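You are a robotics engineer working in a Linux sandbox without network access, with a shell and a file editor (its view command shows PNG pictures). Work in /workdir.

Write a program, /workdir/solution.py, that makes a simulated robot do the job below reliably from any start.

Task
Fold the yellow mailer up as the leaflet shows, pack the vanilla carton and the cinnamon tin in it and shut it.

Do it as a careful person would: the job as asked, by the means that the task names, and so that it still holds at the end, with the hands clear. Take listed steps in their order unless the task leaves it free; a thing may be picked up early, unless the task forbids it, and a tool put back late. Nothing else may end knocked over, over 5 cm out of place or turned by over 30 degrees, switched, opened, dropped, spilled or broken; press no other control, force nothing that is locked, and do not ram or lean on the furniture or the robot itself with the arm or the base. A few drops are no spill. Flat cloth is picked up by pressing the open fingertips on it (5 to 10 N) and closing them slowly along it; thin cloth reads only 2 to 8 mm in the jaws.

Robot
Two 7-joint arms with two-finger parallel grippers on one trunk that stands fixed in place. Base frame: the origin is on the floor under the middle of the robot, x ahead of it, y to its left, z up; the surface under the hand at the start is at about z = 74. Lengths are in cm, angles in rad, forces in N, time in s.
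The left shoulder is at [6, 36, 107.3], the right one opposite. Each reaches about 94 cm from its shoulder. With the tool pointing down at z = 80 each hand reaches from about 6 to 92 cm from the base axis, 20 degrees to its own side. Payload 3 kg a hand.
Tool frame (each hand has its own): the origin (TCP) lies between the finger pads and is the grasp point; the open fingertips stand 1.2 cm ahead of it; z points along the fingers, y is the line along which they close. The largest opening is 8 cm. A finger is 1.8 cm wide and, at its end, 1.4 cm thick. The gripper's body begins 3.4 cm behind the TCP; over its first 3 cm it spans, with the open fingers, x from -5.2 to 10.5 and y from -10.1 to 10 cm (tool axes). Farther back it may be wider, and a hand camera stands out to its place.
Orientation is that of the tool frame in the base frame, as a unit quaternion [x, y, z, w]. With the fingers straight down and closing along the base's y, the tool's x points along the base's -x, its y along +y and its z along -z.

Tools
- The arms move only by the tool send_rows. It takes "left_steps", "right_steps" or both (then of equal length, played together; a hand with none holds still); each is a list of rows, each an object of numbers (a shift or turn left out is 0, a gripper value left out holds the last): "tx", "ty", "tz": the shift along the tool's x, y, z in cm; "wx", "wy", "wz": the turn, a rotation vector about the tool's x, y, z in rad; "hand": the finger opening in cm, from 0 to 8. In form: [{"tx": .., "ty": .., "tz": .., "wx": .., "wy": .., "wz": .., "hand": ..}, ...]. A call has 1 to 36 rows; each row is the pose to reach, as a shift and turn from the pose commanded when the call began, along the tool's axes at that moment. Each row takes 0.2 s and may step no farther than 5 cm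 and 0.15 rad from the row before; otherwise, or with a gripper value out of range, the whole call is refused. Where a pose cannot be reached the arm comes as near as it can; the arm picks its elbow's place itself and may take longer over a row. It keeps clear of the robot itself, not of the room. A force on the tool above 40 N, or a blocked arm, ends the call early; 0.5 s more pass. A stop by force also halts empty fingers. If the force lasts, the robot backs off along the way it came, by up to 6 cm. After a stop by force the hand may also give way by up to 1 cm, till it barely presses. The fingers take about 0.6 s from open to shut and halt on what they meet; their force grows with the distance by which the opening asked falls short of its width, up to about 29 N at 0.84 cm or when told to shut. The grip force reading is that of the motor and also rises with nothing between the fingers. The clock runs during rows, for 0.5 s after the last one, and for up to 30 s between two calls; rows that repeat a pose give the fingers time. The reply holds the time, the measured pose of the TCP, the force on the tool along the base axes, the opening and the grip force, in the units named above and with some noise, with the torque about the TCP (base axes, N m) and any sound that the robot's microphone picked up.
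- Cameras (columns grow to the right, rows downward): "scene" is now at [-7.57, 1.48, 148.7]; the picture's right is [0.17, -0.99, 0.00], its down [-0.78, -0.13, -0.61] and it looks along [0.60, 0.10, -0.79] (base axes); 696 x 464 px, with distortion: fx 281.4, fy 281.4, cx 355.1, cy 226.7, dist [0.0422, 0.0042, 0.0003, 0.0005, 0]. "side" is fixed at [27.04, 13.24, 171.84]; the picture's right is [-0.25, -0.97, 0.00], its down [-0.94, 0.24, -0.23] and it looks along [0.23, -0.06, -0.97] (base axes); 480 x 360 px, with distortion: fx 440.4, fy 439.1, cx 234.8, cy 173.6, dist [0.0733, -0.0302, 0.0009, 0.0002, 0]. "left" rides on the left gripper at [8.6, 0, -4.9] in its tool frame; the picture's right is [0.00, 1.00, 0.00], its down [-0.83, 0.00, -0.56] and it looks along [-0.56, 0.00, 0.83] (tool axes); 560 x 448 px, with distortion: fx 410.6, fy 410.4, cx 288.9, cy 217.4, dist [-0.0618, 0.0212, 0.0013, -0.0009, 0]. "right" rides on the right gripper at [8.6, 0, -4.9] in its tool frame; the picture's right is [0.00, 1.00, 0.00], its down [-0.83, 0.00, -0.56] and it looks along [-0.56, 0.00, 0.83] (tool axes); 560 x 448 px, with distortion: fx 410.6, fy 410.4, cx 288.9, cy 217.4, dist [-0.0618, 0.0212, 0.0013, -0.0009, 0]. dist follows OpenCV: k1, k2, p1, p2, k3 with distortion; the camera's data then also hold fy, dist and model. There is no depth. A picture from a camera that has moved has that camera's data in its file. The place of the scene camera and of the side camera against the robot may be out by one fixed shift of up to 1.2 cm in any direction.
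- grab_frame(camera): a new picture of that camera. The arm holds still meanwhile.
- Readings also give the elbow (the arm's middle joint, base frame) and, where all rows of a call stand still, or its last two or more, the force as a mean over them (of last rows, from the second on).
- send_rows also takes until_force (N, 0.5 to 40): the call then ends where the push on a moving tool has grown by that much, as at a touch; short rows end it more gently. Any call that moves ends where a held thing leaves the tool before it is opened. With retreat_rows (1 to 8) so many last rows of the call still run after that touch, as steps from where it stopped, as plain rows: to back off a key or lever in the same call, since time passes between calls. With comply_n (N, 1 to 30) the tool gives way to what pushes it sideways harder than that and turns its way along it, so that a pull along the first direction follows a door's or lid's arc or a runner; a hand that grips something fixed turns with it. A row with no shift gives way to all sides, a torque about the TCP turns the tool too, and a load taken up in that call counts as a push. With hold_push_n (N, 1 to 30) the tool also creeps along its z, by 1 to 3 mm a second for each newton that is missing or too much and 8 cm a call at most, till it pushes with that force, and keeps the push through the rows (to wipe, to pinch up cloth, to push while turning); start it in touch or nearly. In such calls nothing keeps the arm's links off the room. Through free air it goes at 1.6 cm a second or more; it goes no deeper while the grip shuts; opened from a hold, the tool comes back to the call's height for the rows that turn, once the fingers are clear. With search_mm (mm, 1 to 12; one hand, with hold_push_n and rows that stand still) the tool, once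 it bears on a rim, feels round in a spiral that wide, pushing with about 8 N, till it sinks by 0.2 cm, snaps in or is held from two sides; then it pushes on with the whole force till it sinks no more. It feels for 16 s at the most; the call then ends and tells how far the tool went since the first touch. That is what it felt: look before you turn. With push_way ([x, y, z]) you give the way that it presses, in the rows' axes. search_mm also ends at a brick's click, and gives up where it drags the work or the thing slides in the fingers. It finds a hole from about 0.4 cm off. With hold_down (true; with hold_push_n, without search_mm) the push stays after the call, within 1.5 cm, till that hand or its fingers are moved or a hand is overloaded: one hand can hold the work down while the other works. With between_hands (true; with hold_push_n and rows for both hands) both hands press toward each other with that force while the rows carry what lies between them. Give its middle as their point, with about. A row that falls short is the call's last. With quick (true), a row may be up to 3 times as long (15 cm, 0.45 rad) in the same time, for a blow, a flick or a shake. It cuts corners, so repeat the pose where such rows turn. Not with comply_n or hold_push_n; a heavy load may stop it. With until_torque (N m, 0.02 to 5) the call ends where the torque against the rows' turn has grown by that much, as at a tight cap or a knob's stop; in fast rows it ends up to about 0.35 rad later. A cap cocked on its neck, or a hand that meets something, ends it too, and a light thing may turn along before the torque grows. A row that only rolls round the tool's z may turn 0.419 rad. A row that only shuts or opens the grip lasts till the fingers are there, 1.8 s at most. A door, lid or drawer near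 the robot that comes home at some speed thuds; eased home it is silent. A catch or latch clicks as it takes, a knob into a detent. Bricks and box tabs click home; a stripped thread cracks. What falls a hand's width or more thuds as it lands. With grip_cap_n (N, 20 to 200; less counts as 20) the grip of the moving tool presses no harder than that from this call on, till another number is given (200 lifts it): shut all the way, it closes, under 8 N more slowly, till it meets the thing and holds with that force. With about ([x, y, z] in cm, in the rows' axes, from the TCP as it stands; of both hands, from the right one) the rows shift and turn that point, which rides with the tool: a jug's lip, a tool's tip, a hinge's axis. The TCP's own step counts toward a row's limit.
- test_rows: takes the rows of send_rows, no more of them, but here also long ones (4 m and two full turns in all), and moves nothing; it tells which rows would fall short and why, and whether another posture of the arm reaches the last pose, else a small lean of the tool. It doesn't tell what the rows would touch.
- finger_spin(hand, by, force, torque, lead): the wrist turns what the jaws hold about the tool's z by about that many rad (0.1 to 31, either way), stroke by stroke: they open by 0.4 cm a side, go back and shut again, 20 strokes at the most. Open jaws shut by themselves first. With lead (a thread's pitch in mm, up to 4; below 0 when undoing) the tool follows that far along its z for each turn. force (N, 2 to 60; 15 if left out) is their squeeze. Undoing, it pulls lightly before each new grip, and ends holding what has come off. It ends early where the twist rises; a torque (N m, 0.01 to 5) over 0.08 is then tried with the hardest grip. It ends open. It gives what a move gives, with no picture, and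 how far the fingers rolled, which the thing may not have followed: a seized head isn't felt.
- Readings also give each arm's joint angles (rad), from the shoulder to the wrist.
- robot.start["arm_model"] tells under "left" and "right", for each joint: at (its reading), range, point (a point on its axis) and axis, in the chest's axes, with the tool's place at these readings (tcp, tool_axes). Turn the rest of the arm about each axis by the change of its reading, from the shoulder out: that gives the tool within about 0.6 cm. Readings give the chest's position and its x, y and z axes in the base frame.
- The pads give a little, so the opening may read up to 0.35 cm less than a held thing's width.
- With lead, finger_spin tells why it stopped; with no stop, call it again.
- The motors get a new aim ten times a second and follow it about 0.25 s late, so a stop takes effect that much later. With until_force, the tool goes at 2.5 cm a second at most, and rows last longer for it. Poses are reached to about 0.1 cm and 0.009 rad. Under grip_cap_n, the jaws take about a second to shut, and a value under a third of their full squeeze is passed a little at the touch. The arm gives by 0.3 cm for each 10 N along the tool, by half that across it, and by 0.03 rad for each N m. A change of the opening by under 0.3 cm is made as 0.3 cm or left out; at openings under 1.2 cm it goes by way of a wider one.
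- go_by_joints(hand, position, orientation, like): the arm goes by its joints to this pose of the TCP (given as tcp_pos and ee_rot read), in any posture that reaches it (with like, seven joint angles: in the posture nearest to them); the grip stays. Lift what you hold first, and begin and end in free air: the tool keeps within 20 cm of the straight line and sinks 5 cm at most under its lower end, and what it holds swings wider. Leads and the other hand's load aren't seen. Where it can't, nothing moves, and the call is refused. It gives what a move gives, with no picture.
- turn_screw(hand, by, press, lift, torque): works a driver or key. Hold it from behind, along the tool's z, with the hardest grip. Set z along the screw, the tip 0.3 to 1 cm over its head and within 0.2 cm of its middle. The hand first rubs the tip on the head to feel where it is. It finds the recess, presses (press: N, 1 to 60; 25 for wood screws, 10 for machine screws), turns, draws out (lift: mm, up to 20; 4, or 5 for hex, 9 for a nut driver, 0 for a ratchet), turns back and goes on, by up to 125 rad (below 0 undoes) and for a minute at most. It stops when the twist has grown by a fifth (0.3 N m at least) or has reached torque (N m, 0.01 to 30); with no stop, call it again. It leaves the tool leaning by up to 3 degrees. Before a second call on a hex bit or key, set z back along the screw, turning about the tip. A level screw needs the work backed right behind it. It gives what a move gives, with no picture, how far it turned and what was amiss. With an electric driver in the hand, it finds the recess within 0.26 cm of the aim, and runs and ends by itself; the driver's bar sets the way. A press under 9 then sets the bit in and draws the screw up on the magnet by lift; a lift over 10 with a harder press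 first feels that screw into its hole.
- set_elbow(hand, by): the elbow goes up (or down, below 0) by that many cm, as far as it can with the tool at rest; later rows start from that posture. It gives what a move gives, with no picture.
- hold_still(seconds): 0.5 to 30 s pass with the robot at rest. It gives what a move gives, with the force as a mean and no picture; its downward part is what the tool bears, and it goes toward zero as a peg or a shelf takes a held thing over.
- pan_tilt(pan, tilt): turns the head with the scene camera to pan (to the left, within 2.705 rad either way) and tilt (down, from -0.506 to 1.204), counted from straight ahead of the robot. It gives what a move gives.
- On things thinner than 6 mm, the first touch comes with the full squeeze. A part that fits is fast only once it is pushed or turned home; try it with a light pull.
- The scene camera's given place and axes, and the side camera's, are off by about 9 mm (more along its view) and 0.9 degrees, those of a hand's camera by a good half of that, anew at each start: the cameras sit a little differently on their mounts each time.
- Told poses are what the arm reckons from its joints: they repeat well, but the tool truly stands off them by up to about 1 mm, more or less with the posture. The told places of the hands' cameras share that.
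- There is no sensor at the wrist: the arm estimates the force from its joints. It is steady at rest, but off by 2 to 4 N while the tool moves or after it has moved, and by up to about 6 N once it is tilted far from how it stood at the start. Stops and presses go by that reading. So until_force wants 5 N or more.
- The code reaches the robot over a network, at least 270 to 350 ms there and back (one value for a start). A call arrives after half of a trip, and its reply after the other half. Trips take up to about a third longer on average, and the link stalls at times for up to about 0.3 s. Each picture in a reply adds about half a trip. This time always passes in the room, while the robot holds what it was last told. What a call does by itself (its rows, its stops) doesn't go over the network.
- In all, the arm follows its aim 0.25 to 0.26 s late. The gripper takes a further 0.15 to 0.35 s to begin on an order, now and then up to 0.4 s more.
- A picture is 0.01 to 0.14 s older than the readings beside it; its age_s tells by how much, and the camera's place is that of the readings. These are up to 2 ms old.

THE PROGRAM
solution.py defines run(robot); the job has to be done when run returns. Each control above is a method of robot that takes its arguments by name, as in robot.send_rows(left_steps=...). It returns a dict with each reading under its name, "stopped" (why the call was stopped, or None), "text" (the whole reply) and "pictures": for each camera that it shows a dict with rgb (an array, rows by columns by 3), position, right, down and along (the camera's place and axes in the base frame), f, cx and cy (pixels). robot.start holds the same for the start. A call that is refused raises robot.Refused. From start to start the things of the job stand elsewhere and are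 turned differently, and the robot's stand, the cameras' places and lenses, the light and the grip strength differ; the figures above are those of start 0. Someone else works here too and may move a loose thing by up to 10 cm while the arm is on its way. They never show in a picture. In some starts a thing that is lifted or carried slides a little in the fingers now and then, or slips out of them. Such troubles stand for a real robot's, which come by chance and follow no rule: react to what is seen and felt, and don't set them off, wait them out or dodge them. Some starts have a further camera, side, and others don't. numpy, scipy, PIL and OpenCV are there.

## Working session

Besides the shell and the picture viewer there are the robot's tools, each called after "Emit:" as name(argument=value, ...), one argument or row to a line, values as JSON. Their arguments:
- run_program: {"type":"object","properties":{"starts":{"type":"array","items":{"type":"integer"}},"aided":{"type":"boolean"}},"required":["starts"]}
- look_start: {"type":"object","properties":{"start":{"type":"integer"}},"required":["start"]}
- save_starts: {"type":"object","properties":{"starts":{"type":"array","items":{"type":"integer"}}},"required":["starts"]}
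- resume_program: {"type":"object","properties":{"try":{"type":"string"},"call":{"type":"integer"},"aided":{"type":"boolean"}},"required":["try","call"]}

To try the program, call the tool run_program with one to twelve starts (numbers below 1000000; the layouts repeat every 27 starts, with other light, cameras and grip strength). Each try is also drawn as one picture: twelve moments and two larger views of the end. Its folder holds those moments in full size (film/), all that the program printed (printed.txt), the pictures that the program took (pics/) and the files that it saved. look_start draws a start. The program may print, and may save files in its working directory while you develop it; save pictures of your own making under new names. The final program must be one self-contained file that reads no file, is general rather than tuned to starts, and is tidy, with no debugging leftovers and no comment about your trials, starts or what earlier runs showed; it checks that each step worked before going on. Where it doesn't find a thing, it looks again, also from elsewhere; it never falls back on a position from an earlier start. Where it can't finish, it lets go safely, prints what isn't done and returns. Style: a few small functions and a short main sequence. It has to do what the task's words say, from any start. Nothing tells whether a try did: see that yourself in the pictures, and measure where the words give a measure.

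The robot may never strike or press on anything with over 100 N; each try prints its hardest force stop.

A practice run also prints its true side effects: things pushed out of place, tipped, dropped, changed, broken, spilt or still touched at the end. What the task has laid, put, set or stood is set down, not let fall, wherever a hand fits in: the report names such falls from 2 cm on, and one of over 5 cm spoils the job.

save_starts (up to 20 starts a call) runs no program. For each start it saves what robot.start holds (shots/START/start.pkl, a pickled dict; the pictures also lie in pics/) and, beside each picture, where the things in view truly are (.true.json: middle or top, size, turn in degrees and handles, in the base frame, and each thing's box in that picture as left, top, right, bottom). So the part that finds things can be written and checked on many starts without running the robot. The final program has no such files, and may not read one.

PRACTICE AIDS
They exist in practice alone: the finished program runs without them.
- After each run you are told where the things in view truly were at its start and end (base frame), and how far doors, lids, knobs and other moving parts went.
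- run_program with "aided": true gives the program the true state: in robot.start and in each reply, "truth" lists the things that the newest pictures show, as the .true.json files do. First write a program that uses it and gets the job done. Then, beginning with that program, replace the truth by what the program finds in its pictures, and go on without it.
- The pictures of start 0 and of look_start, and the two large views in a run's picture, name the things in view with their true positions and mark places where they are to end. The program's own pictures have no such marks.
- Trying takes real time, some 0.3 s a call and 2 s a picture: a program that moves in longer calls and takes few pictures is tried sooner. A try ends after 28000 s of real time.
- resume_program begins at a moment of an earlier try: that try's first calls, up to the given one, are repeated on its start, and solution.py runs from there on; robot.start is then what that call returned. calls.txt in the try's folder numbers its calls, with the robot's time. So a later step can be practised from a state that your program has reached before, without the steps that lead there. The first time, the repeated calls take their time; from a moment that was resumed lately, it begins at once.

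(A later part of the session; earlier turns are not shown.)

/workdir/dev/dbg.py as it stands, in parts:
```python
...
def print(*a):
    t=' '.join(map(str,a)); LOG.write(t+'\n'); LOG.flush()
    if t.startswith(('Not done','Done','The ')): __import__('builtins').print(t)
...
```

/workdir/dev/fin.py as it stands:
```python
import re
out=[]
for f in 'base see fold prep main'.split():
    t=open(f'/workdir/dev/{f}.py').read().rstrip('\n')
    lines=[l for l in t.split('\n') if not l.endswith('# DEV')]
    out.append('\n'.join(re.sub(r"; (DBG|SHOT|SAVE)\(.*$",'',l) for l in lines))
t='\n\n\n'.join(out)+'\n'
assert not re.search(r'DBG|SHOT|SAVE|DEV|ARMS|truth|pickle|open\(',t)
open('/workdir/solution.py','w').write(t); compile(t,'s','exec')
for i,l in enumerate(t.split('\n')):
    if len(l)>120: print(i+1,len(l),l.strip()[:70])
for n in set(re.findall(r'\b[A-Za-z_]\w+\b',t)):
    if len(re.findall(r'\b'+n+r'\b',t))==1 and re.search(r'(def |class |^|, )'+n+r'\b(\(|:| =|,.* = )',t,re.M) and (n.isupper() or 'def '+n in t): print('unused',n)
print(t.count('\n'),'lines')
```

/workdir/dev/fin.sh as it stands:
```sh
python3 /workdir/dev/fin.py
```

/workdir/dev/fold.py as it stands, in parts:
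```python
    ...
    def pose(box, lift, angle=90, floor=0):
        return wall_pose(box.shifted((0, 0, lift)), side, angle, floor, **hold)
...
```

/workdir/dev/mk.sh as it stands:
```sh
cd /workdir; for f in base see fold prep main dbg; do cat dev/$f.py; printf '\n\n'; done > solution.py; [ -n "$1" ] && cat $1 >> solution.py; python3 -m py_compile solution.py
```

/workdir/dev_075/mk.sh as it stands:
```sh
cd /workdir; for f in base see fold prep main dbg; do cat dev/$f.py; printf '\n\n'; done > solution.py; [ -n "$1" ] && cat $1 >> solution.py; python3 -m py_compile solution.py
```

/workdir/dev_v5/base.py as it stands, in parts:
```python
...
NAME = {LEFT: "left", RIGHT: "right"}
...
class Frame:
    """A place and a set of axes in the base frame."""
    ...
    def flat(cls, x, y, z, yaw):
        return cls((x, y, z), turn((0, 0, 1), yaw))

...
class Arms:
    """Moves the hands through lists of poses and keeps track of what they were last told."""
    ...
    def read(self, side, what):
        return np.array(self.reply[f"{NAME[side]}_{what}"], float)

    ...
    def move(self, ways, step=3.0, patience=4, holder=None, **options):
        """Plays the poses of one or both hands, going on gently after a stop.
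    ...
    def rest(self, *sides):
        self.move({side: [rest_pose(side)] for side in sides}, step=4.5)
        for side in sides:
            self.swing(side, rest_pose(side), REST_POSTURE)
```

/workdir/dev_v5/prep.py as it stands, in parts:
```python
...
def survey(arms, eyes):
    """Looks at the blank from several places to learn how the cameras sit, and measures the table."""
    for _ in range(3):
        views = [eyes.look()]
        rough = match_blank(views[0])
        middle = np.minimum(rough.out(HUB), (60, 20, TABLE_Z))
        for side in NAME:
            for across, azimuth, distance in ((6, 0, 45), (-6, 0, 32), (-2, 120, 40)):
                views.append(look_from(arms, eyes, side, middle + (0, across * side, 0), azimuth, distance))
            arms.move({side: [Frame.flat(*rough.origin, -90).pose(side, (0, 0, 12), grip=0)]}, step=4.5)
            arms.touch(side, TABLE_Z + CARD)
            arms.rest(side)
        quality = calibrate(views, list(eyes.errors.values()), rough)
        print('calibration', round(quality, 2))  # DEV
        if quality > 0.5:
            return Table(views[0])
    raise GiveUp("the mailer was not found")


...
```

Emit:
resume_program(
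  try="103_start13511",
  call=10,
)

```text
start 13511: the program ran to its end; ended at 133 s after 64 calls; force stops 0; side effects: none; picture: runs/105_start13511/film.png
truly, at the start (base frame, cm): yellow mailer middle [59.2, -2.3, 74.1], turned 111.0 degrees; vanilla carton middle [58.9, 25.7, 74.8], turned 122.0 degrees; yellow mailer inside top [58.8, -2.4, 74.3], turned 111.0 degrees; cinnamon tin middle [66.8, -27.8, 74.8], turned 32.0 degrees; yellow mailer left lid wing middle [47.2, -17.4, 74.1], turned to 0.0 degrees (shut 90.0, open 0.0); yellow mailer left back ear middle [55.4, -15.4, 74.1], turned to 0.0 degrees (shut 90.0, open 0.0); yellow mailer left wall top middle [64.5, -16.4, 74.1], turned to 0.0 degrees (shut 90.0, open 0.0); yellow mailer left outer wall middle [63.4, -13.3, 74.1], turned to -0.0 degrees (shut 90.0, open 0.0); yellow mailer lid middle [43.7, -8.1, 74.1], turned to -0.0 degrees (shut 90.0, open 0.0); yellow mailer left inner wall middle [65.7, -19.4, 74.1], turned to 0.0 degrees (shut 90.0, open 0.0); yellow mailer back wall middle [51.4, -5.2, 74.1], turned to -0.0 degrees (shut 90.0, open 0.0); yellow mailer tuck flap middle [36.4, -10.9, 74.1], turned to -0.0 degrees (shut 90.0, open 0.0); yellow mailer right front ear middle [63.1, 10.8, 74.1], turned to -0.0 degrees (shut 90.0, open 0.0); yellow mailer right inner wall middle [52.8, 14.8, 74.1], turned to 0.0 degrees (shut 90.0, open 0.0); yellow mailer right wall top middle [53.9, 11.8, 74.1], turned to 0.0 degrees (shut 90.0, open 0.0); heat dial middle [65.5, 43.5, 74.8], turned -90.0 degrees
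truly, at the end (base frame, cm): yellow mailer middle [59.2, -2.3, 74.2], turned 111.0 degrees; vanilla carton middle [58.9, 25.7, 74.8], turned 122.0 degrees; yellow mailer inside top [58.8, -2.4, 74.3], turned 111.0 degrees; cinnamon tin middle [66.8, -27.8, 74.8], turned 32.0 degrees; yellow mailer left lid wing middle [47.1, -17.3, 74.2], turned to 0.0 degrees (shut 90.0, open 0.0); yellow mailer left back ear middle [55.3, -15.3, 74.2], turned to 0.0 degrees (shut 90.0, open 0.0); yellow mailer tuck flap middle [36.4, -10.9, 74.2], turned to 0.0 degrees (shut 90.0, open 0.0); yellow mailer lid middle [43.7, -8.1, 74.1], turned to 0.0 degrees (shut 90.0, open 0.0); heat dial middle [65.5, 43.5, 74.8], turned -90.0 degrees; yellow mailer left inner wall middle [65.6, -19.4, 74.2], turned to -0.0 degrees (shut 90.0, open 0.0); yellow mailer back wall middle [51.4, -5.2, 74.2], turned to -0.0 degrees (shut 90.0, open 0.0); yellow mailer left wall top middle [64.5, -16.4, 74.2], turned to -0.0 degrees (shut 90.0, open 0.0); hinge pin middle [55.7, 46.5, 74.8], turned -90.0 degrees; yellow mailer left outer wall middle [63.4, -13.3, 74.2], turned to 0.0 degrees (shut 90.0, open 0.0); yellow dish middle [42.0, -49.0, 76.1], turned -90.0 degrees; shredding drum middle [52.5, -49.5, 79.5], turned -90.0 degrees
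truly, parts that move: yellow mailer left lid wing turns from 90 (shut) to 0 (open) degrees: 0 at the start, 0 to 0 on the way, 0 at the end; yellow mailer left back ear turns from 90 (shut) to 0 (open) degrees: 0 at the start, 0 to 0 on the way, 0 at the end; yellow mailer left wall top turns from 90 (shut) to 0 (open) degrees: 0 at the start, 0 to 0 on the way, -0 at the end; yellow mailer left outer wall turns from 90 (shut) to 0 (open) degrees: -0 at the start, -0 to -0 on the way, 0 at the end; yellow mailer lid turns from 90 (shut) to 0 (open) degrees: -0 at the start, -0 to -0 on the way, 0 at the end; yellow mailer left inner wall turns from 90 (shut) to 0 (open) degrees: 0 at the start, 0 to 0 on the way, -0 at the end; yellow mailer back wall turns from 90 (shut) to 0 (open) degrees: -0 at the start, -0 to -0 on the way, -0 at the end; yellow mailer tuck flap turns from 90 (shut) to 0 (open) degrees: -0 at the start, -0 to -0 on the way, 0 at the end
```

```bash
cd /workdir && cp dev/final_v5.py solution.py; sed -e 's/np.float64//g; s/[()]//g' runs/105_start13511/log.txt; sed -n 10,26p runs/086_start8102/log.txt | cut -c1-330
```

```text
left 57 -1.5 74.3 1, 0, 0 [0.2500000000000029, -0.14, 2.0, -0.15, 6.8, -0.15, 8.9] [-1.92 -0.91  2.52  1.79  0.78  0.7  -1.41]
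left 59 -2.3 74.3 1, 0, 0 [0.31999999999999607, -0.13, 3.0, -0.13, 7.1, -0.14, 9.4] [-1.96 -0.95  2.52  1.7   0.77  0.74 -1.39]
left 45 -8 74.3 1, 0, 0 [0.11000000000000232, -0.13, 4.3, -0.14, 6.8, -0.14, 11.6] [-1.67 -0.81  2.54  1.98  0.8   0.61 -1.24]
left 45 12 74 1, 0, 0 [0.1799999999999955, -0.07, 6.1, -0.07, 12.2, -0.07, 15.0] [-1.83 -0.61  2.53  2.4   0.99  0.4  -1.73]
left 40 5 74 1, 0, 0 [0.1700000000000046, -0.1, 6.5, -0.1, 12.5, -0.1, 15.4] [-1.64 -0.61  2.53  2.39  0.99  0.4  -1.54]
left 57 -1.5 74.3 1, 0, 0 [0.29000000000000914, 0.11, 7.0, 0.1, 11.5, 0.1, 13.6] [-0.26  1.19  1.02  1.76 -1.24  0.99 -0.28]
left 45 12 74 1, 0, 0 [0.31000000000000516, 0.09, 8.6, 0.09, 11.3, 0.09, 17.1] [-0.68  0.98  1.05  2.36 -1.44  0.82 -0.11]
right 57 -1.5 74.3 1, 0, 0 [0.3300000000000012, 0.02, 4.4, 0.01, 9.2, 0.01, 11.4] [-0.34  1.18  1.02  1.82 -1.25  0.97 -0.29]
right 45 -8 74.3 1, 0, 0 [0.31999999999999607, 0.02, 6.2, 0.01, 11.9, 0.01, 14.6] [-0.58  1.01  1.05  2.29 -1.4   0.84 -0.07]
right 45 -26 74 1, 0, 0 [0.2599999999999938, 0.03, 6.1, 0.03, 12.3, 0.03, 15.1] [-1.09  0.93  1.06  2.51 -1.52  0.78 -0.34]
   blank share 0.99
{1: (-1, 'rear', (0, 1, 0)), -1: (1, 'front', (0, -1, 0))} 21
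   slide {1: (-1, 'rear', (0, 1, 0)), -1: (1, 'front', (0, -1, 0))} 21
call {1: 8} 104.2 [2.1, 2.6, 1.4] [-0.4, 0.0, 0.3] None
call {-1: 29} 110.9 [-0.8, 3.6, -1.3] [-1.3, 0.9, 0.4] None
call {1: 5, -1: 5} 113.5 [1.1, 1.4, -1.9] [-0.1, -0.5, 1.5] None
   still [-0.05  0.02] 0.2 0.85
call {1: 4, -1: 4} 115.7 [0.8, 2.2, 1.1] [-1.1, -0.4, 2.9] None
  ! 117.4  ['stopped in row 3 (right hand): the force on the tool passed its limit at 40 N (the readings are from after the stop); the commanded pose is now the me']
call {1: 3, -1: 3} 117.4 [1.6, 2.2, 1.5] [-1.1, -0.3, 0.4] stopped in row 3 (right hand): the force on the tool passed its limit at 40 N (the readings are from after the stop); the commanded pose is now the measured one
[55.03  8.89 75.35] [ 51.25 -25.57  75.35] 34.66
[54.81  8.44 75.35] [ 51.47 -25.13  75.35] 33.74
[54.59  8.   75.35] [ 51.69 -24.68  75.35] 32.81
  ! 119.0  ['stopped in row 2 (right hand): the force on the tool passed its limit at 48 N (the readings are from after the stop); the commanded pose is now the me']
call {1: 2, -1: 2} 119.0 [1.3, 1.5, 0.5] [-1.3, 0.5, -0.6] stopped in row 2 (right hand): the force on the tool passed its limit at 48 N (the readings are from after the stop); the commanded pose is now the measured one
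[54.81  8.44 75.35] [ 51.47 -25.13  75.35] 33.74
[54.59  8.   75.35] [ 51.69 -24.68  75.35] 32.81
```

```bash
cd /workdir && python3 - <<'EOF'
p='dev/prep.py'; t=open(p).read()
old='''            arms.move({side: [Frame.flat(*rough.origin, -90).pose(side, (0, 0, 12), grip=0)]}, step=4.5)
'''
new='''            arms.rest(side)  # the arm's error depends on its posture, so it is felt in the one used for the work
'''+old
assert t.count(old)==1
open(p,'w').write(t.replace(old,new))
EOF
sed -n '/^def survey/,/^def views_of/p' dev/prep.py
cat > dev/y3.py <<'EOF'
import sys
_send=Arms._send
def send(self,ways,options):
    r=_send(self,ways,options); q=self.reply
    f=sys._getframe(1); nm=[]
    while f and f.f_code.co_name!='run': nm.append(f.f_code.co_name); f=f.f_back
    if 'passed its limit' in q['text']: print('FORCE',nm,q['left_tcp_pos'],q['right_tcp_pos'])
    if 'touch' in nm and 'shift' in nm: print('posture',[q[NAME[s]+'_joint angles'] for s in ways])
    return r
Arms._send=send
_b=bring_to_edge
def bring_to_edge(*a):
    _b(*a); raise SystemExit
_run=run
def run(robot):
    try: _run(robot)
    except SystemExit: pass
EOF
sh dev/mk.sh dev/y3.py && echo ok
```

```text
def survey(arms, eyes):
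    """Looks at the blank from several places to learn how the cameras sit, and measures the table."""
    for _ in range(3):
        views = [eyes.look()]
        rough = match_blank(views[0])
        middle = np.minimum(rough.out(HUB), (60, 20, TABLE_Z))
        for side in NAME:
            for across, azimuth, distance in ((6, 0, 45), (-6, 0, 32), (-2, 120, 40)):
                views.append(look_from(arms, eyes, side, middle + (0, across * side, 0), azimuth, distance))
            arms.rest(side)  # the arm's error depends on its posture, so it is felt in the one used for the work
            arms.move({side: [Frame.flat(*rough.origin, -90).pose(side, (0, 0, 12), grip=0)]}, step=4.5)
            arms.touch(side, TABLE_Z + CARD)
            arms.rest(side)
        quality = calibrate(views, list(eyes.errors.values()), rough)
        print('calibration', round(quality, 2))  # DEV
        if quality > 0.5:
            return Table(views[0])
    raise GiveUp("the mailer was not found")


def views_of(arms, eyes, place):
ok
```

Emit:
run_program(
  starts=[13511,8102,107,128,13500,84],
)

```text
start 13511: the program ran to its end; ended at 212 s after 103 calls; force stops 0; side effects: none; picture: runs/106_start13511/film.png
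truly, at the start (base frame, cm): yellow mailer middle [59.2, -2.3, 74.1], turned 111.0 degrees; vanilla carton middle [58.9, 25.7, 74.8], turned 122.0 degrees; yellow mailer inside top [58.8, -2.4, 74.3], turned 111.0 degrees; cinnamon tin middle [66.8, -27.8, 74.8], turned 32.0 degrees; yellow mailer left lid wing middle [47.2, -17.4, 74.1], turned to 0.0 degrees (shut 90.0, open 0.0); yellow mailer left back ear middle [55.4, -15.4, 74.1], turned to 0.0 degrees (shut 90.0, open 0.0); yellow mailer left wall top middle [64.5, -16.4, 74.1], turned to 0.0 degrees (shut 90.0, open 0.0); yellow mailer left outer wall middle [63.4, -13.3, 74.1], turned to -0.0 degrees (shut 90.0, open 0.0); yellow mailer lid middle [43.7, -8.1, 74.1], turned to -0.0 degrees (shut 90.0, open 0.0); yellow mailer left inner wall middle [65.7, -19.4, 74.1], turned to 0.0 degrees (shut 90.0, open 0.0); yellow mailer back wall middle [51.4, -5.2, 74.1], turned to -0.0 degrees (shut 90.0, open 0.0); yellow mailer tuck flap middle [36.4, -10.9, 74.1], turned to -0.0 degrees (shut 90.0, open 0.0); yellow mailer right front ear middle [63.1, 10.8, 74.1], turned to -0.0 degrees (shut 90.0, open 0.0); yellow mailer right inner wall middle [52.8, 14.8, 74.1], turned to 0.0 degrees (shut 90.0, open 0.0); yellow mailer right wall top middle [53.9, 11.8, 74.1], turned to 0.0 degrees (shut 90.0, open 0.0); heat dial middle [65.5, 43.5, 74.8], turned -90.0 degrees
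truly, at the end (base frame, cm): yellow mailer middle [39.4, 0.0, 74.2], turned -89.0 degrees; vanilla carton middle [66.3, 25.0, 74.8], turned 179.0 degrees; yellow mailer inside top [39.8, 0.0, 74.3], turned -89.0 degrees; cinnamon tin middle [66.8, -27.8, 74.8], turned 32.0 degrees; grater housing middle [62.5, -49.0, 79.0], turned -90.0 degrees; shredding drum middle [52.5, -49.5, 79.5], turned -90.0 degrees; heat dial middle [65.5, 43.5, 74.8], turned -90.0 degrees; hinge pin middle [55.7, 46.5, 74.8], turned -90.0 degrees; drip tray middle [56.7, 56.0, 75.0], turned -90.0 degrees; overflow ring middle [72.0, 53.5, 74.5], turned -90.0 degrees; yellow dish middle [42.0, -49.0, 76.1], turned -90.0 degrees; grater column middle [43.5, -61.0, 77.7], turned -90.0 degrees; grater base middle [58.5, -68.0, 76.0], turned -90.0 degrees; yellow mailer right inner wall middle [39.7, -18.3, 74.2], turned to 0.0 degrees (shut 90.0, open 0.0); yellow mailer left lid wing middle [55.8, 10.1, 74.2], turned to 0.1 degrees (shut 90.0, open 0.0); yellow mailer left inner wall middle [39.1, 18.3, 74.2], turned to 0.0 degrees (shut 90.0, open 0.0)
truly, parts that move: yellow mailer left lid wing turns from 90 (shut) to 0 (open) degrees: 0 at the start, 0 to 0.1 on the way, 0.1 at the end; yellow mailer left back ear turns from 90 (shut) to 0 (open) degrees: 0 at the start, 0 to 0.1 on the way, 0 at the end; yellow mailer left wall top turns from 90 (shut) to 0 (open) degrees: 0 at the start, 0 to 0 on the way, 0 at the end; yellow mailer left outer wall turns from 90 (shut) to 0 (open) degrees: -0 at the start, -0 to -0 on the way, -0 at the end; yellow mailer lid turns from 90 (shut) to 0 (open) degrees: -0 at the start, -0 to -0 on the way, 0 at the end; yellow mailer left inner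 wall turns from 90 (shut) to 0 (open) degrees: 0 at the start, 0 to 0 on the way, 0 at the end; yellow mailer back wall turns from 90 (shut) to 0 (open) degrees: -0 at the start, -0 to -0 on the way, -0 at the end; yellow mailer tuck flap turns from 90 (shut) to 0 (open) degrees: -0 at the start, -0 to 0.1 on the way, -0 at the end

start 8102: the program ran to its end; ended at 289 s after 133 calls; force stops 0; side effects: none; picture: runs/106_start8102/film.png
truly, at the start (base frame, cm): yellow mailer middle [53.1, -8.4, 74.1], turned 108.0 degrees; vanilla carton middle [62.0, 23.1, 74.8], turned -94.0 degrees; yellow mailer inside top [52.7, -8.5, 74.3], turned 108.0 degrees; cinnamon tin middle [53.4, -35.5, 74.8], turned 124.0 degrees; shredding drum middle [52.5, -54.5, 79.5], turned -90.0 degrees; yellow mailer right inner wall middle [47.3, 9.0, 74.1], turned to 0.0 degrees (shut 90.0, open 0.0); grater housing middle [62.5, -54.0, 79.0], turned -90.0 degrees; yellow mailer right front ear middle [57.5, 4.5, 74.1], turned to -0.0 degrees (shut 90.0, open 0.0); yellow mailer right wall top middle [48.3, 5.9, 74.1], turned to 0.0 degrees (shut 90.0, open 0.0); yellow mailer right outer wall middle [49.4, 2.8, 74.1], turned to -0.0 degrees (shut 90.0, open 0.0); heat dial middle [65.5, 38.5, 74.8], turned -90.0 degrees; hinge pin middle [55.7, 41.5, 74.8], turned -90.0 degrees; yellow mailer left inner wall middle [58.9, -25.8, 74.1], turned to 0.0 degrees (shut 90.0, open 0.0); yellow mailer left wall top middle [57.9, -22.7, 74.1], turned to 0.0 degrees (shut 90.0, open 0.0); yellow dish middle [42.0, -54.0, 76.1], turned -90.0 degrees; yellow mailer right back ear middle [41.9, -0.7, 74.1], turned to 0.0 degrees (shut 90.0, open 0.0)
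truly, at the end (base frame, cm): yellow mailer middle [39.7, 0.0, 74.2], turned -89.0 degrees; vanilla carton middle [66.8, 24.9, 74.8], turned -1.0 degrees; yellow mailer inside top [40.1, 0.0, 74.3], turned -89.0 degrees; cinnamon tin middle [66.7, -25.0, 74.8], turned 0.0 degrees; heat dial middle [65.5, 38.5, 74.8], turned -90.0 degrees; hinge pin middle [55.7, 41.5, 74.8], turned -90.0 degrees; grater housing middle [62.5, -54.0, 79.0], turned -90.0 degrees; shredding drum middle [52.5, -54.5, 79.5], turned -90.0 degrees; drip tray middle [56.7, 51.0, 75.0], turned -90.0 degrees; overflow ring middle [72.0, 48.5, 74.5], turned -90.0 degrees; yellow dish middle [42.0, -54.0, 76.1], turned -90.0 degrees; grater column middle [43.5, -66.0, 77.7], turned -90.0 degrees; yellow mailer right inner wall middle [40.2, -18.3, 74.2], turned to 0.0 degrees (shut 90.0, open 0.0); yellow mailer left inner wall middle [39.3, 18.3, 74.2], turned to 0.0 degrees (shut 90.0, open 0.0); yellow mailer left lid wing middle [56.1, 10.2, 74.2], turned to 0.1 degrees (shut 90.0, open 0.0); yellow mailer right lid wing middle [56.6, -9.5, 74.2], turned to 0.0 degrees (shut 90.0, open 0.0)
truly, parts that move: yellow mailer right inner wall turns from 90 (shut) to 0 (open) degrees: 0 at the start, 0 to 0 on the way, 0 at the end; yellow mailer right front ear turns from 90 (shut) to 0 (open) degrees: -0 at the start, -0 to 0.1 on the way, 0 at the end; yellow mailer right wall top turns from 90 (shut) to 0 (open) degrees: 0 at the start, 0 to 0 on the way, 0 at the end; yellow mailer right outer wall turns from 90 (shut) to 0 (open) degrees: -0 at the start, -0.2 to -0 on the way, 0 at the end; yellow mailer left inner wall turns from 90 (shut) to 0 (open) degrees: 0 at the start, 0 to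 0 on the way, 0 at the end; yellow mailer left wall top turns from 90 (shut) to 0 (open) degrees: 0 at the start, 0 to 0 on the way, 0 at the end; yellow mailer right back ear turns from 90 (shut) to 0 (open) degrees: 0 at the start, 0 to 0 on the way, 0 at the end; yellow mailer left outer wall turns from 90 (shut) to 0 (open) degrees: -0 at the start, -0 to 0.1 on the way, -0 at the end

start 107: the program ran to its end; ended at 230 s after 118 calls; force stops 0; side effects: none; picture: runs/106_start107/film.png
truly, at the start (base frame, cm): yellow mailer middle [59.1, -6.5, 74.1], turned 16.0 degrees; vanilla carton middle [74.4, 18.3, 74.8], turned 62.0 degrees; yellow mailer inside top [58.9, -6.1, 74.3], turned 16.0 degrees; cinnamon tin middle [45.6, -25.0, 74.8], turned -71.0 degrees; yellow mailer right lid wing middle [64.1, 12.1, 74.1], turned to 0.0 degrees (shut 90.0, open 0.0); yellow mailer lid middle [54.6, 9.5, 74.1], turned to -0.0 degrees (shut 90.0, open 0.0); yellow mailer tuck flap middle [52.5, 17.0, 74.1], turned to -0.0 degrees (shut 90.0, open 0.0); yellow mailer right back ear middle [67.3, 4.3, 74.1], turned to 0.0 degrees (shut 90.0, open 0.0); yellow mailer back wall middle [56.8, 1.6, 74.1], turned to -0.0 degrees (shut 90.0, open 0.0); yellow mailer left lid wing middle [45.1, 6.9, 74.1], turned to 0.0 degrees (shut 90.0, open 0.0); shredding drum middle [57.5, -49.5, 79.5], turned -90.0 degrees; yellow mailer right outer wall middle [70.4, -3.3, 74.1], turned to -0.0 degrees (shut 90.0, open 0.0); yellow mailer right wall top middle [73.6, -2.5, 74.1], turned to 0.0 degrees (shut 90.0, open 0.0); yellow mailer left back ear middle [46.4, -1.5, 74.1], turned to 0.0 degrees (shut 90.0, open 0.0); grater housing middle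 [67.5, -49.0, 79.0], turned -90.0 degrees; yellow mailer right inner wall middle [76.7, -1.6, 74.1], turned to 0.0 degrees (shut 90.0, open 0.0)
truly, at the end (base frame, cm): yellow mailer middle [44.8, 0.0, 74.2], turned -89.0 degrees; vanilla carton middle [71.9, 25.0, 74.8], turned 180.0 degrees; yellow mailer inside top [45.2, 0.0, 74.3], turned -89.0 degrees; cinnamon tin middle [71.9, -25.0, 74.8], turned 180.0 degrees; shredding drum middle [57.5, -49.5, 79.5], turned -90.0 degrees; grater housing middle [67.5, -49.0, 79.0], turned -90.0 degrees; hinge pin middle [60.7, 46.5, 74.8], turned -90.0 degrees; heat dial middle [70.5, 43.5, 74.8], turned -90.0 degrees; yellow dish middle [47.0, -49.0, 76.1], turned -90.0 degrees; drip tray middle [61.7, 56.0, 75.0], turned -90.0 degrees; grater column middle [48.5, -61.0, 77.7], turned -90.0 degrees; overflow ring middle [77.0, 53.5, 74.5], turned -90.0 degrees; yellow mailer right inner wall middle [45.2, -18.3, 74.2], turned to 0.0 degrees (shut 90.0, open 0.0); yellow mailer left inner wall middle [44.4, 18.3, 74.2], turned to 0.0 degrees (shut 90.0, open 0.0); grater base middle [63.5, -68.0, 76.0], turned -90.0 degrees; yellow mailer right wall top middle [45.1, -15.1, 74.2], turned to 0.0 degrees (shut 90.0, open 0.0)
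truly, parts that move: yellow mailer right lid wing turns from 90 (shut) to 0 (open) degrees: 0 at the start, 0 to 0.1 on the way, 0.1 at the end; yellow mailer lid turns from 90 (shut) to 0 (open) degrees: -0 at the start, -0 to -0 on the way, 0 at the end; yellow mailer tuck flap turns from 90 (shut) to 0 (open) degrees: -0 at the start, -0 to -0 on the way, 0 at the end; yellow mailer right back ear turns from 90 (shut) to 0 (open) degrees: 0 at the start, 0 to 0.1 on the way, 0.1 at the end; yellow mailer back wall turns from 90 (shut) to 0 (open) degrees: -0 at the start, -0.1 to -0 on the way, -0 at the end; yellow mailer left lid wing turns from 90 (shut) to 0 (open) degrees: 0 at the start, 0 to 0 on the way, 0 at the end; yellow mailer right outer wall turns from 90 (shut) to 0 (open) degrees: -0 at the start, -0 to 0.1 on the way, 0 at the end; yellow mailer right wall top turns from 90 (shut) to 0 (open) degrees: 0 at the start, 0 to 0 on the way, 0 at the end

start 128: the program ran to its end; ended at 189 s after 92 calls; force stops 0; side effects: none; picture: runs/106_start128/film.png
truly, at the start (base frame, cm): yellow mailer middle [44.5, -8.7, 74.1], turned -81.0 degrees; vanilla carton middle [53.9, 17.1, 74.8], turned 95.0 degrees; yellow mailer inside top [44.9, -8.6, 74.3], turned -81.0 degrees; cinnamon tin middle [58.1, -24.6, 74.8], turned 17.0 degrees; yellow mailer right inner wall middle [47.4, -26.8, 74.1], turned to 0.0 degrees (shut 90.0, open 0.0); yellow mailer right wall top middle [46.9, -23.6, 74.1], turned to 0.0 degrees (shut 90.0, open 0.0); yellow mailer right outer wall middle [46.4, -20.3, 74.1], turned to -0.0 degrees (shut 90.0, open 0.0); yellow mailer right front ear middle [38.1, -20.7, 74.1], turned to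 -0.0 degrees (shut 90.0, open 0.0); yellow mailer left back ear middle [50.9, 3.3, 74.1], turned to 0.0 degrees (shut 90.0, open 0.0); yellow mailer left lid wing middle [59.3, 3.7, 74.1], turned to 0.0 degrees (shut 90.0, open 0.0); yellow mailer right back ear middle [54.3, -18.1, 74.1], turned to 0.0 degrees (shut 90.0, open 0.0); yellow mailer left inner wall middle [41.6, 9.4, 74.1], turned to 0.0 degrees (shut 90.0, open 0.0); yellow mailer left wall top middle [42.1, 6.2, 74.1], turned to 0.0 degrees (shut 90.0, open 0.0); yellow mailer left outer wall middle [42.7, 3.0, 74.1], turned to -0.0 degrees (shut 90.0, open 0.0); yellow mailer front wall middle [36.3, -10.0, 74.1], turned to 0.0 degrees (shut 90.0, open 0.0); yellow mailer right lid wing middle [62.5, -15.8, 74.1], turned to 0.0 degrees (shut 90.0, open 0.0)
truly, at the end (base frame, cm): yellow mailer middle [39.2, -0.2, 74.2], turned -90.0 degrees; vanilla carton middle [66.8, 24.9, 74.8], turned -180.0 degrees; yellow mailer inside top [39.6, -0.2, 74.3], turned -90.0 degrees; cinnamon tin middle [66.6, -27.0, 74.8], turned 2.0 degrees; heat dial middle [65.5, 38.5, 74.8], turned -90.0 degrees; hinge pin middle [55.7, 41.5, 74.8], turned -90.0 degrees; grater housing middle [62.5, -54.0, 79.0], turned -90.0 degrees; shredding drum middle [52.5, -54.5, 79.5], turned -90.0 degrees; drip tray middle [56.7, 51.0, 75.0], turned -90.0 degrees; overflow ring middle [72.0, 48.5, 74.5], turned -90.0 degrees; yellow dish middle [42.0, -54.0, 76.1], turned -90.0 degrees; grater column middle [43.5, -66.0, 77.7], turned -90.0 degrees; yellow mailer left inner wall middle [39.4, 18.1, 74.2], turned to 0.0 degrees (shut 90.0, open 0.0); yellow mailer right inner wall middle [39.1, -18.5, 74.2], turned to 0.0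 degrees (shut 90.0, open 0.0); yellow mailer right lid wing middle [55.7, -10.2, 74.2], turned to 0.0 degrees (shut 90.0, open 0.0); yellow mailer left lid wing middle [55.9, 9.5, 74.2], turned to 0.0 degrees (shut 90.0, open 0.0)
truly, parts that move: yellow mailer right inner wall turns from 90 (shut) to 0 (open) degrees: 0 at the start, 0 to 0 on the way, 0 at the end; yellow mailer right wall top turns from 90 (shut) to 0 (open) degrees: 0 at the start, 0 to 0 on the way, 0 at the end; yellow mailer right outer wall turns from 90 (shut) to 0 (open) degrees: -0 at the start, -0 to -0 on the way, -0 at the end; yellow mailer right front ear turns from 90 (shut) to 0 (open) degrees: -0 at the start, -0 to -0 on the way, -0 at the end; yellow mailer left back ear turns from 90 (shut) to 0 (open) degrees: 0 at the start, 0 to 0 on the way, 0 at the end; yellow mailer left lid wing turns from 90 (shut) to 0 (open) degrees: 0 at the start, 0 to 0 on the way, 0 at the end; yellow mailer right back ear turns from 90 (shut) to 0 (open) degrees: 0 at the start, 0 to 0 on the way, 0 at the end; yellow mailer left inner wall turns from 90 (shut) to 0 (open) degrees: 0 at the start, 0 to 0 on the way, 0 at the end

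start 13500: the program ran to its end; ended at 189 s after 92 calls; force stops 0; side effects: none; picture: runs/106_start13500/film.png
truly, at the start (base frame, cm): yellow mailer middle [48.8, 6.6, 74.1], turned -48.0 degrees; vanilla carton middle [51.8, 36.4, 74.8], turned 83.0 degrees; yellow mailer inside top [49.1, 6.9, 74.3], turned -48.0 degrees; cinnamon tin middle [51.8, -21.0, 74.8], turned 1.0 degrees; yellow mailer right front ear middle [49.9, -6.9, 74.1], turned to -0.0 degrees (shut 90.0, open 0.0); yellow mailer right wall top middle [58.9, -4.6, 74.1], turned to 0.0 degrees (shut 90.0, open 0.0); yellow mailer right outer wall middle [56.7, -2.1, 74.1], turned to -0.0 degrees (shut 90.0, open 0.0); yellow mailer right inner wall middle [61.0, -7.0, 74.1], turned to 0.0 degrees (shut 90.0, open 0.0); yellow mailer front wall middle [42.6, 1.1, 74.1], turned to 0.0 degrees (shut 90.0, open 0.0); yellow mailer right back ear middle [62.1, 4.1, 74.1], turned to 0.0 degrees (shut 90.0, open 0.0); yellow mailer left lid wing middle [54.5, 25.1, 74.1], turned to 0.0 degrees (shut 90.0, open 0.0); shredding drum middle [47.5, -34.5, 79.5], turned -90.0 degrees; grater housing middle [57.5, -34.0, 79.0], turned -90.0 degrees; yellow mailer back wall middle [55.0, 12.2, 74.1], turned to -0.0 degrees (shut 90.0, open 0.0); yellow mailer left back ear middle [47.6, 20.2, 74.1], turned to 0.0 degrees (shut 90.0, open 0.0); yellow mailer tuck flap middle [66.9, 23.0, 74.1], turned to -0.0 degrees (shut 90.0, open 0.0)
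truly, at the end (base frame, cm): yellow mailer middle [36.6, 3.2, 74.2], turned -89.0 degrees; vanilla carton middle [61.6, 28.2, 74.8], turned 180.0 degrees; yellow mailer inside top [37.0, 3.2, 74.3], turned -89.0 degrees; cinnamon tin middle [64.0, -18.2, 74.8], turned -90.0 degrees; grater housing middle [57.5, -34.0, 79.0], turned -90.0 degrees; shredding drum middle [47.5, -34.5, 79.5], turned -90.0 degrees; leaflet middle [77.4, -53.0, 87.3], turned -90.0 degrees; grater base middle [53.5, -53.0, 76.0], turned -90.0 degrees; heat dial middle [60.5, 58.5, 74.8], turned -90.0 degrees; grater column middle [38.5, -46.0, 77.7], turned -90.0 degrees; yellow dish middle [37.0, -34.0, 76.1], turned -90.0 degrees; hinge pin middle [50.7, 61.5, 74.8], turned -90.0 degrees; leaflet middle [84.6, 21.4, 87.3], turned -97.0 degrees; cheddar chunk middle [38.5, -55.0, 76.1], turned -90.0 degrees; yellow mailer left lid wing middle [52.9, 13.5, 74.2], turned to 0.0 degrees (shut 90.0, open 0.0); overflow ring middle [67.0, 68.5, 74.5], turned -90.0 degrees
truly, parts that move: yellow mailer right front ear turns from 90 (shut) to 0 (open) degrees: -0 at the start, -0 to 0.2 on the way, 0.2 at the end; yellow mailer right wall top turns from 90 (shut) to 0 (open) degrees: 0 at the start, 0 to 0 on the way, 0 at the end; yellow mailer right outer wall turns from 90 (shut) to 0 (open) degrees: -0 at the start, -0 to 0.1 on the way, 0.1 at the end; yellow mailer right inner wall turns from 90 (shut) to 0 (open) degrees: 0 at the start, 0 to 0 on the way, 0 at the end; yellow mailer front wall turns from 90 (shut) to 0 (open) degrees: 0 at the start, 0 to 0 on the way, -0 at the end; yellow mailer right back ear turns from 90 (shut) to 0 (open) degrees: 0 at the start, 0 to 0 on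 the way, 0 at the end; yellow mailer left lid wing turns from 90 (shut) to 0 (open) degrees: 0 at the start, 0 to 0 on the way, 0 at the end; yellow mailer back wall turns from 90 (shut) to 0 (open) degrees: -0 at the start, -0 to -0 on the way, -0 at the end

start 84: the program ran to its end; ended at 240 s after 116 calls; force stops 0; side effects: none; picture: runs/106_start84/film.png
truly, at the start (base frame, cm): yellow mailer middle [57.2, -0.7, 74.1], turned -170.0 degrees; vanilla carton middle [61.2, 23.0, 74.8], turned -158.0 degrees; yellow mailer inside top [57.2, -1.1, 74.3], turned -170.0 degrees; cinnamon tin middle [56.0, -35.6, 74.8], turned -91.0 degrees; yellow mailer front wall middle [55.7, 7.5, 74.1], turned to 0.0 degrees (shut 90.0, open 0.0); yellow mailer right front ear middle [45.0, 5.4, 74.1], turned to -0.0 degrees (shut 90.0, open 0.0); yellow mailer right lid wing middle [50.4, -18.8, 74.1], turned to 0.0 degrees (shut 90.0, open 0.0); hinge pin middle [60.7, 41.5, 74.8], turned -90.0 degrees; yellow mailer right back ear middle [47.9, -10.7, 74.1], turned to 0.0 degrees (shut 90.0, open 0.0); yellow mailer left front ear middle [66.4, 9.3, 74.1], turned to -0.0 degrees (shut 90.0, open 0.0); yellow mailer lid middle [60.1, -17.0, 74.1], turned to -0.0 degrees (shut 90.0, open 0.0); yellow mailer tuck flap middle [61.4, -24.7, 74.1], turned to -0.0 degrees (shut 90.0, open 0.0); yellow mailer back wall middle [58.6, -9.0, 74.1], turned to -0.0 degrees (shut 90.0, open 0.0); heat dial middle [70.5, 38.5, 74.8], turned -90.0 degrees; yellow mailer right wall top middle [42.3, -3.4, 74.1], turned to -0.0 degrees (shut 90.0, open 0.0); yellow mailer right outer wall middle [45.5, -2.8, 74.1], turned to -0.0 degrees (shut 90.0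, open 0.0)
truly, at the end (base frame, cm): yellow mailer middle [44.6, 0.0, 74.2], turned -89.0 degrees; vanilla carton middle [71.6, 25.1, 74.8], turned 180.0 degrees; yellow mailer inside top [45.0, 0.0, 74.3], turned -89.0 degrees; cinnamon tin middle [71.6, -25.0, 74.8], turned -180.0 degrees; hinge pin middle [60.7, 41.5, 74.8], turned -90.0 degrees; shredding drum middle [57.5, -54.5, 79.5], turned -90.0 degrees; grater housing middle [67.5, -54.0, 79.0], turned -90.0 degrees; heat dial middle [70.5, 38.5, 74.8], turned -90.0 degrees; drip tray middle [61.7, 51.0, 75.0], turned -90.0 degrees; yellow dish middle [47.0, -54.0, 76.1], turned -90.0 degrees; overflow ring middle [77.0, 48.5, 74.5], turned -90.0 degrees; grater column middle [48.5, -66.0, 77.7], turned -90.0 degrees; yellow mailer right inner wall middle [45.1, -18.3, 74.2], turned to 0.0 degrees (shut 90.0, open 0.0); yellow mailer left inner wall middle [44.2, 18.3, 74.2], turned to 0.0 degrees (shut 90.0, open 0.0); yellow mailer right wall top middle [45.0, -15.0, 74.2], turned to 0.0 degrees (shut 90.0, open 0.0); yellow mailer left wall top middle [44.3, 15.1, 74.2], turned to 0.0 degrees (shut 90.0, open 0.0)
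truly, parts that move: yellow mailer front wall turns from 90 (shut) to 0 (open) degrees: 0 at the start, -0.2 to 0 on the way, -0.2 at the end; yellow mailer right front ear turns from 90 (shut) to 0 (open) degrees: -0 at the start, -0 to 0.4 on the way, 0.4 at the end; yellow mailer right lid wing turns from 90 (shut) to 0 (open) degrees: 0 at the start, 0 to 0 on the way, 0 at the end; yellow mailer right back ear turns from 90 (shut) to 0 (open) degrees: 0 at the start, 0 to 0 on the way, 0 at the end; yellow mailer left front ear turns from 90 (shut) to 0 (open) degrees: -0 at the start, -0 to -0 on the way, 0 at the end; yellow mailer lid turns from 90 (shut) to 0 (open) degrees: -0 at the start, -0 to -0 on the way, -0 at the end; yellow mailer tuck flap turns from 90 (shut) to 0 (open) degrees: -0 at the start, -0 to -0 on the way, 0 at the end; yellow mailer back wall turns from 90 (shut) to 0 (open) degrees: -0 at the start, -0 to -0 on the way, 0 at the end
```

```bash
cd /workdir && for f in runs/106_*/log.txt; do echo $f; grep "^touch\|^posture\|FORCE\|  !" $f | paste - - ; done; sh dev/fin.sh && cp solution.py dev/final_v6.py && diff dev/final_v5.py solution.py; ls runs | sed 's/.*start//' | sort -n | uniq | awk '$1>=27000 && $1<27100' | wc -l
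```

```text
runs/106_start107/log.txt
posture [[-0.044, 1.302, 1.014, 1.442, -1.185, 1.08, -0.349]]	touch -1 -0.1
posture [[-0.483, 1.164, 1.031, 1.862, -1.274, 0.969, -0.398]]	touch 1 0.0
runs/106_start128/log.txt
posture [[-0.094, 1.103, 1.002, 1.939, -1.251, 0.913, 0.028]]	touch -1 -0.03
posture [[-0.59, 0.956, 1.038, 2.349, -1.407, 0.792, -0.049]]	touch 1 0.03
runs/106_start13500/log.txt
posture [[-0.492, 1.058, 1.035, 2.124, -1.333, 0.881, -0.164]]	touch -1 0.05
posture [[-0.175, 1.152, 1.014, 1.852, -1.248, 0.958, -0.12]]	touch 1 -0.04
runs/106_start13511/log.txt
posture [[-0.26, 1.196, 1.025, 1.756, -1.239, 0.998, -0.279]]	touch -1 0.12
posture [[-0.339, 1.175, 1.028, 1.824, -1.258, 0.981, -0.288]]	touch 1 0.03
runs/106_start8102/log.txt
posture [[-0.086, 1.229, 1.007, 1.628, -1.203, 1.026, -0.23]]	touch -1 0.02
posture [[-0.534, 1.105, 1.042, 2.026, -1.311, 0.925, -0.295]]	touch 1 0.17
runs/106_start84/log.txt
posture [[-0.288, 1.175, 1.019, 1.798, -1.244, 0.977, -0.272]]	touch -1 0.11
posture [[-0.314, 1.175, 1.025, 1.817, -1.255, 0.981, -0.274]]	touch 1 0.01
  ! 203.8  ['stopped in row 23 (right hand): the held thing left the tool; the commanded pose is now the measured one']	
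unused run
1400 lines
904a905
>             arms.rest(side)  # the arm's error depends on its posture, so it is felt in the one used for the work
0
```

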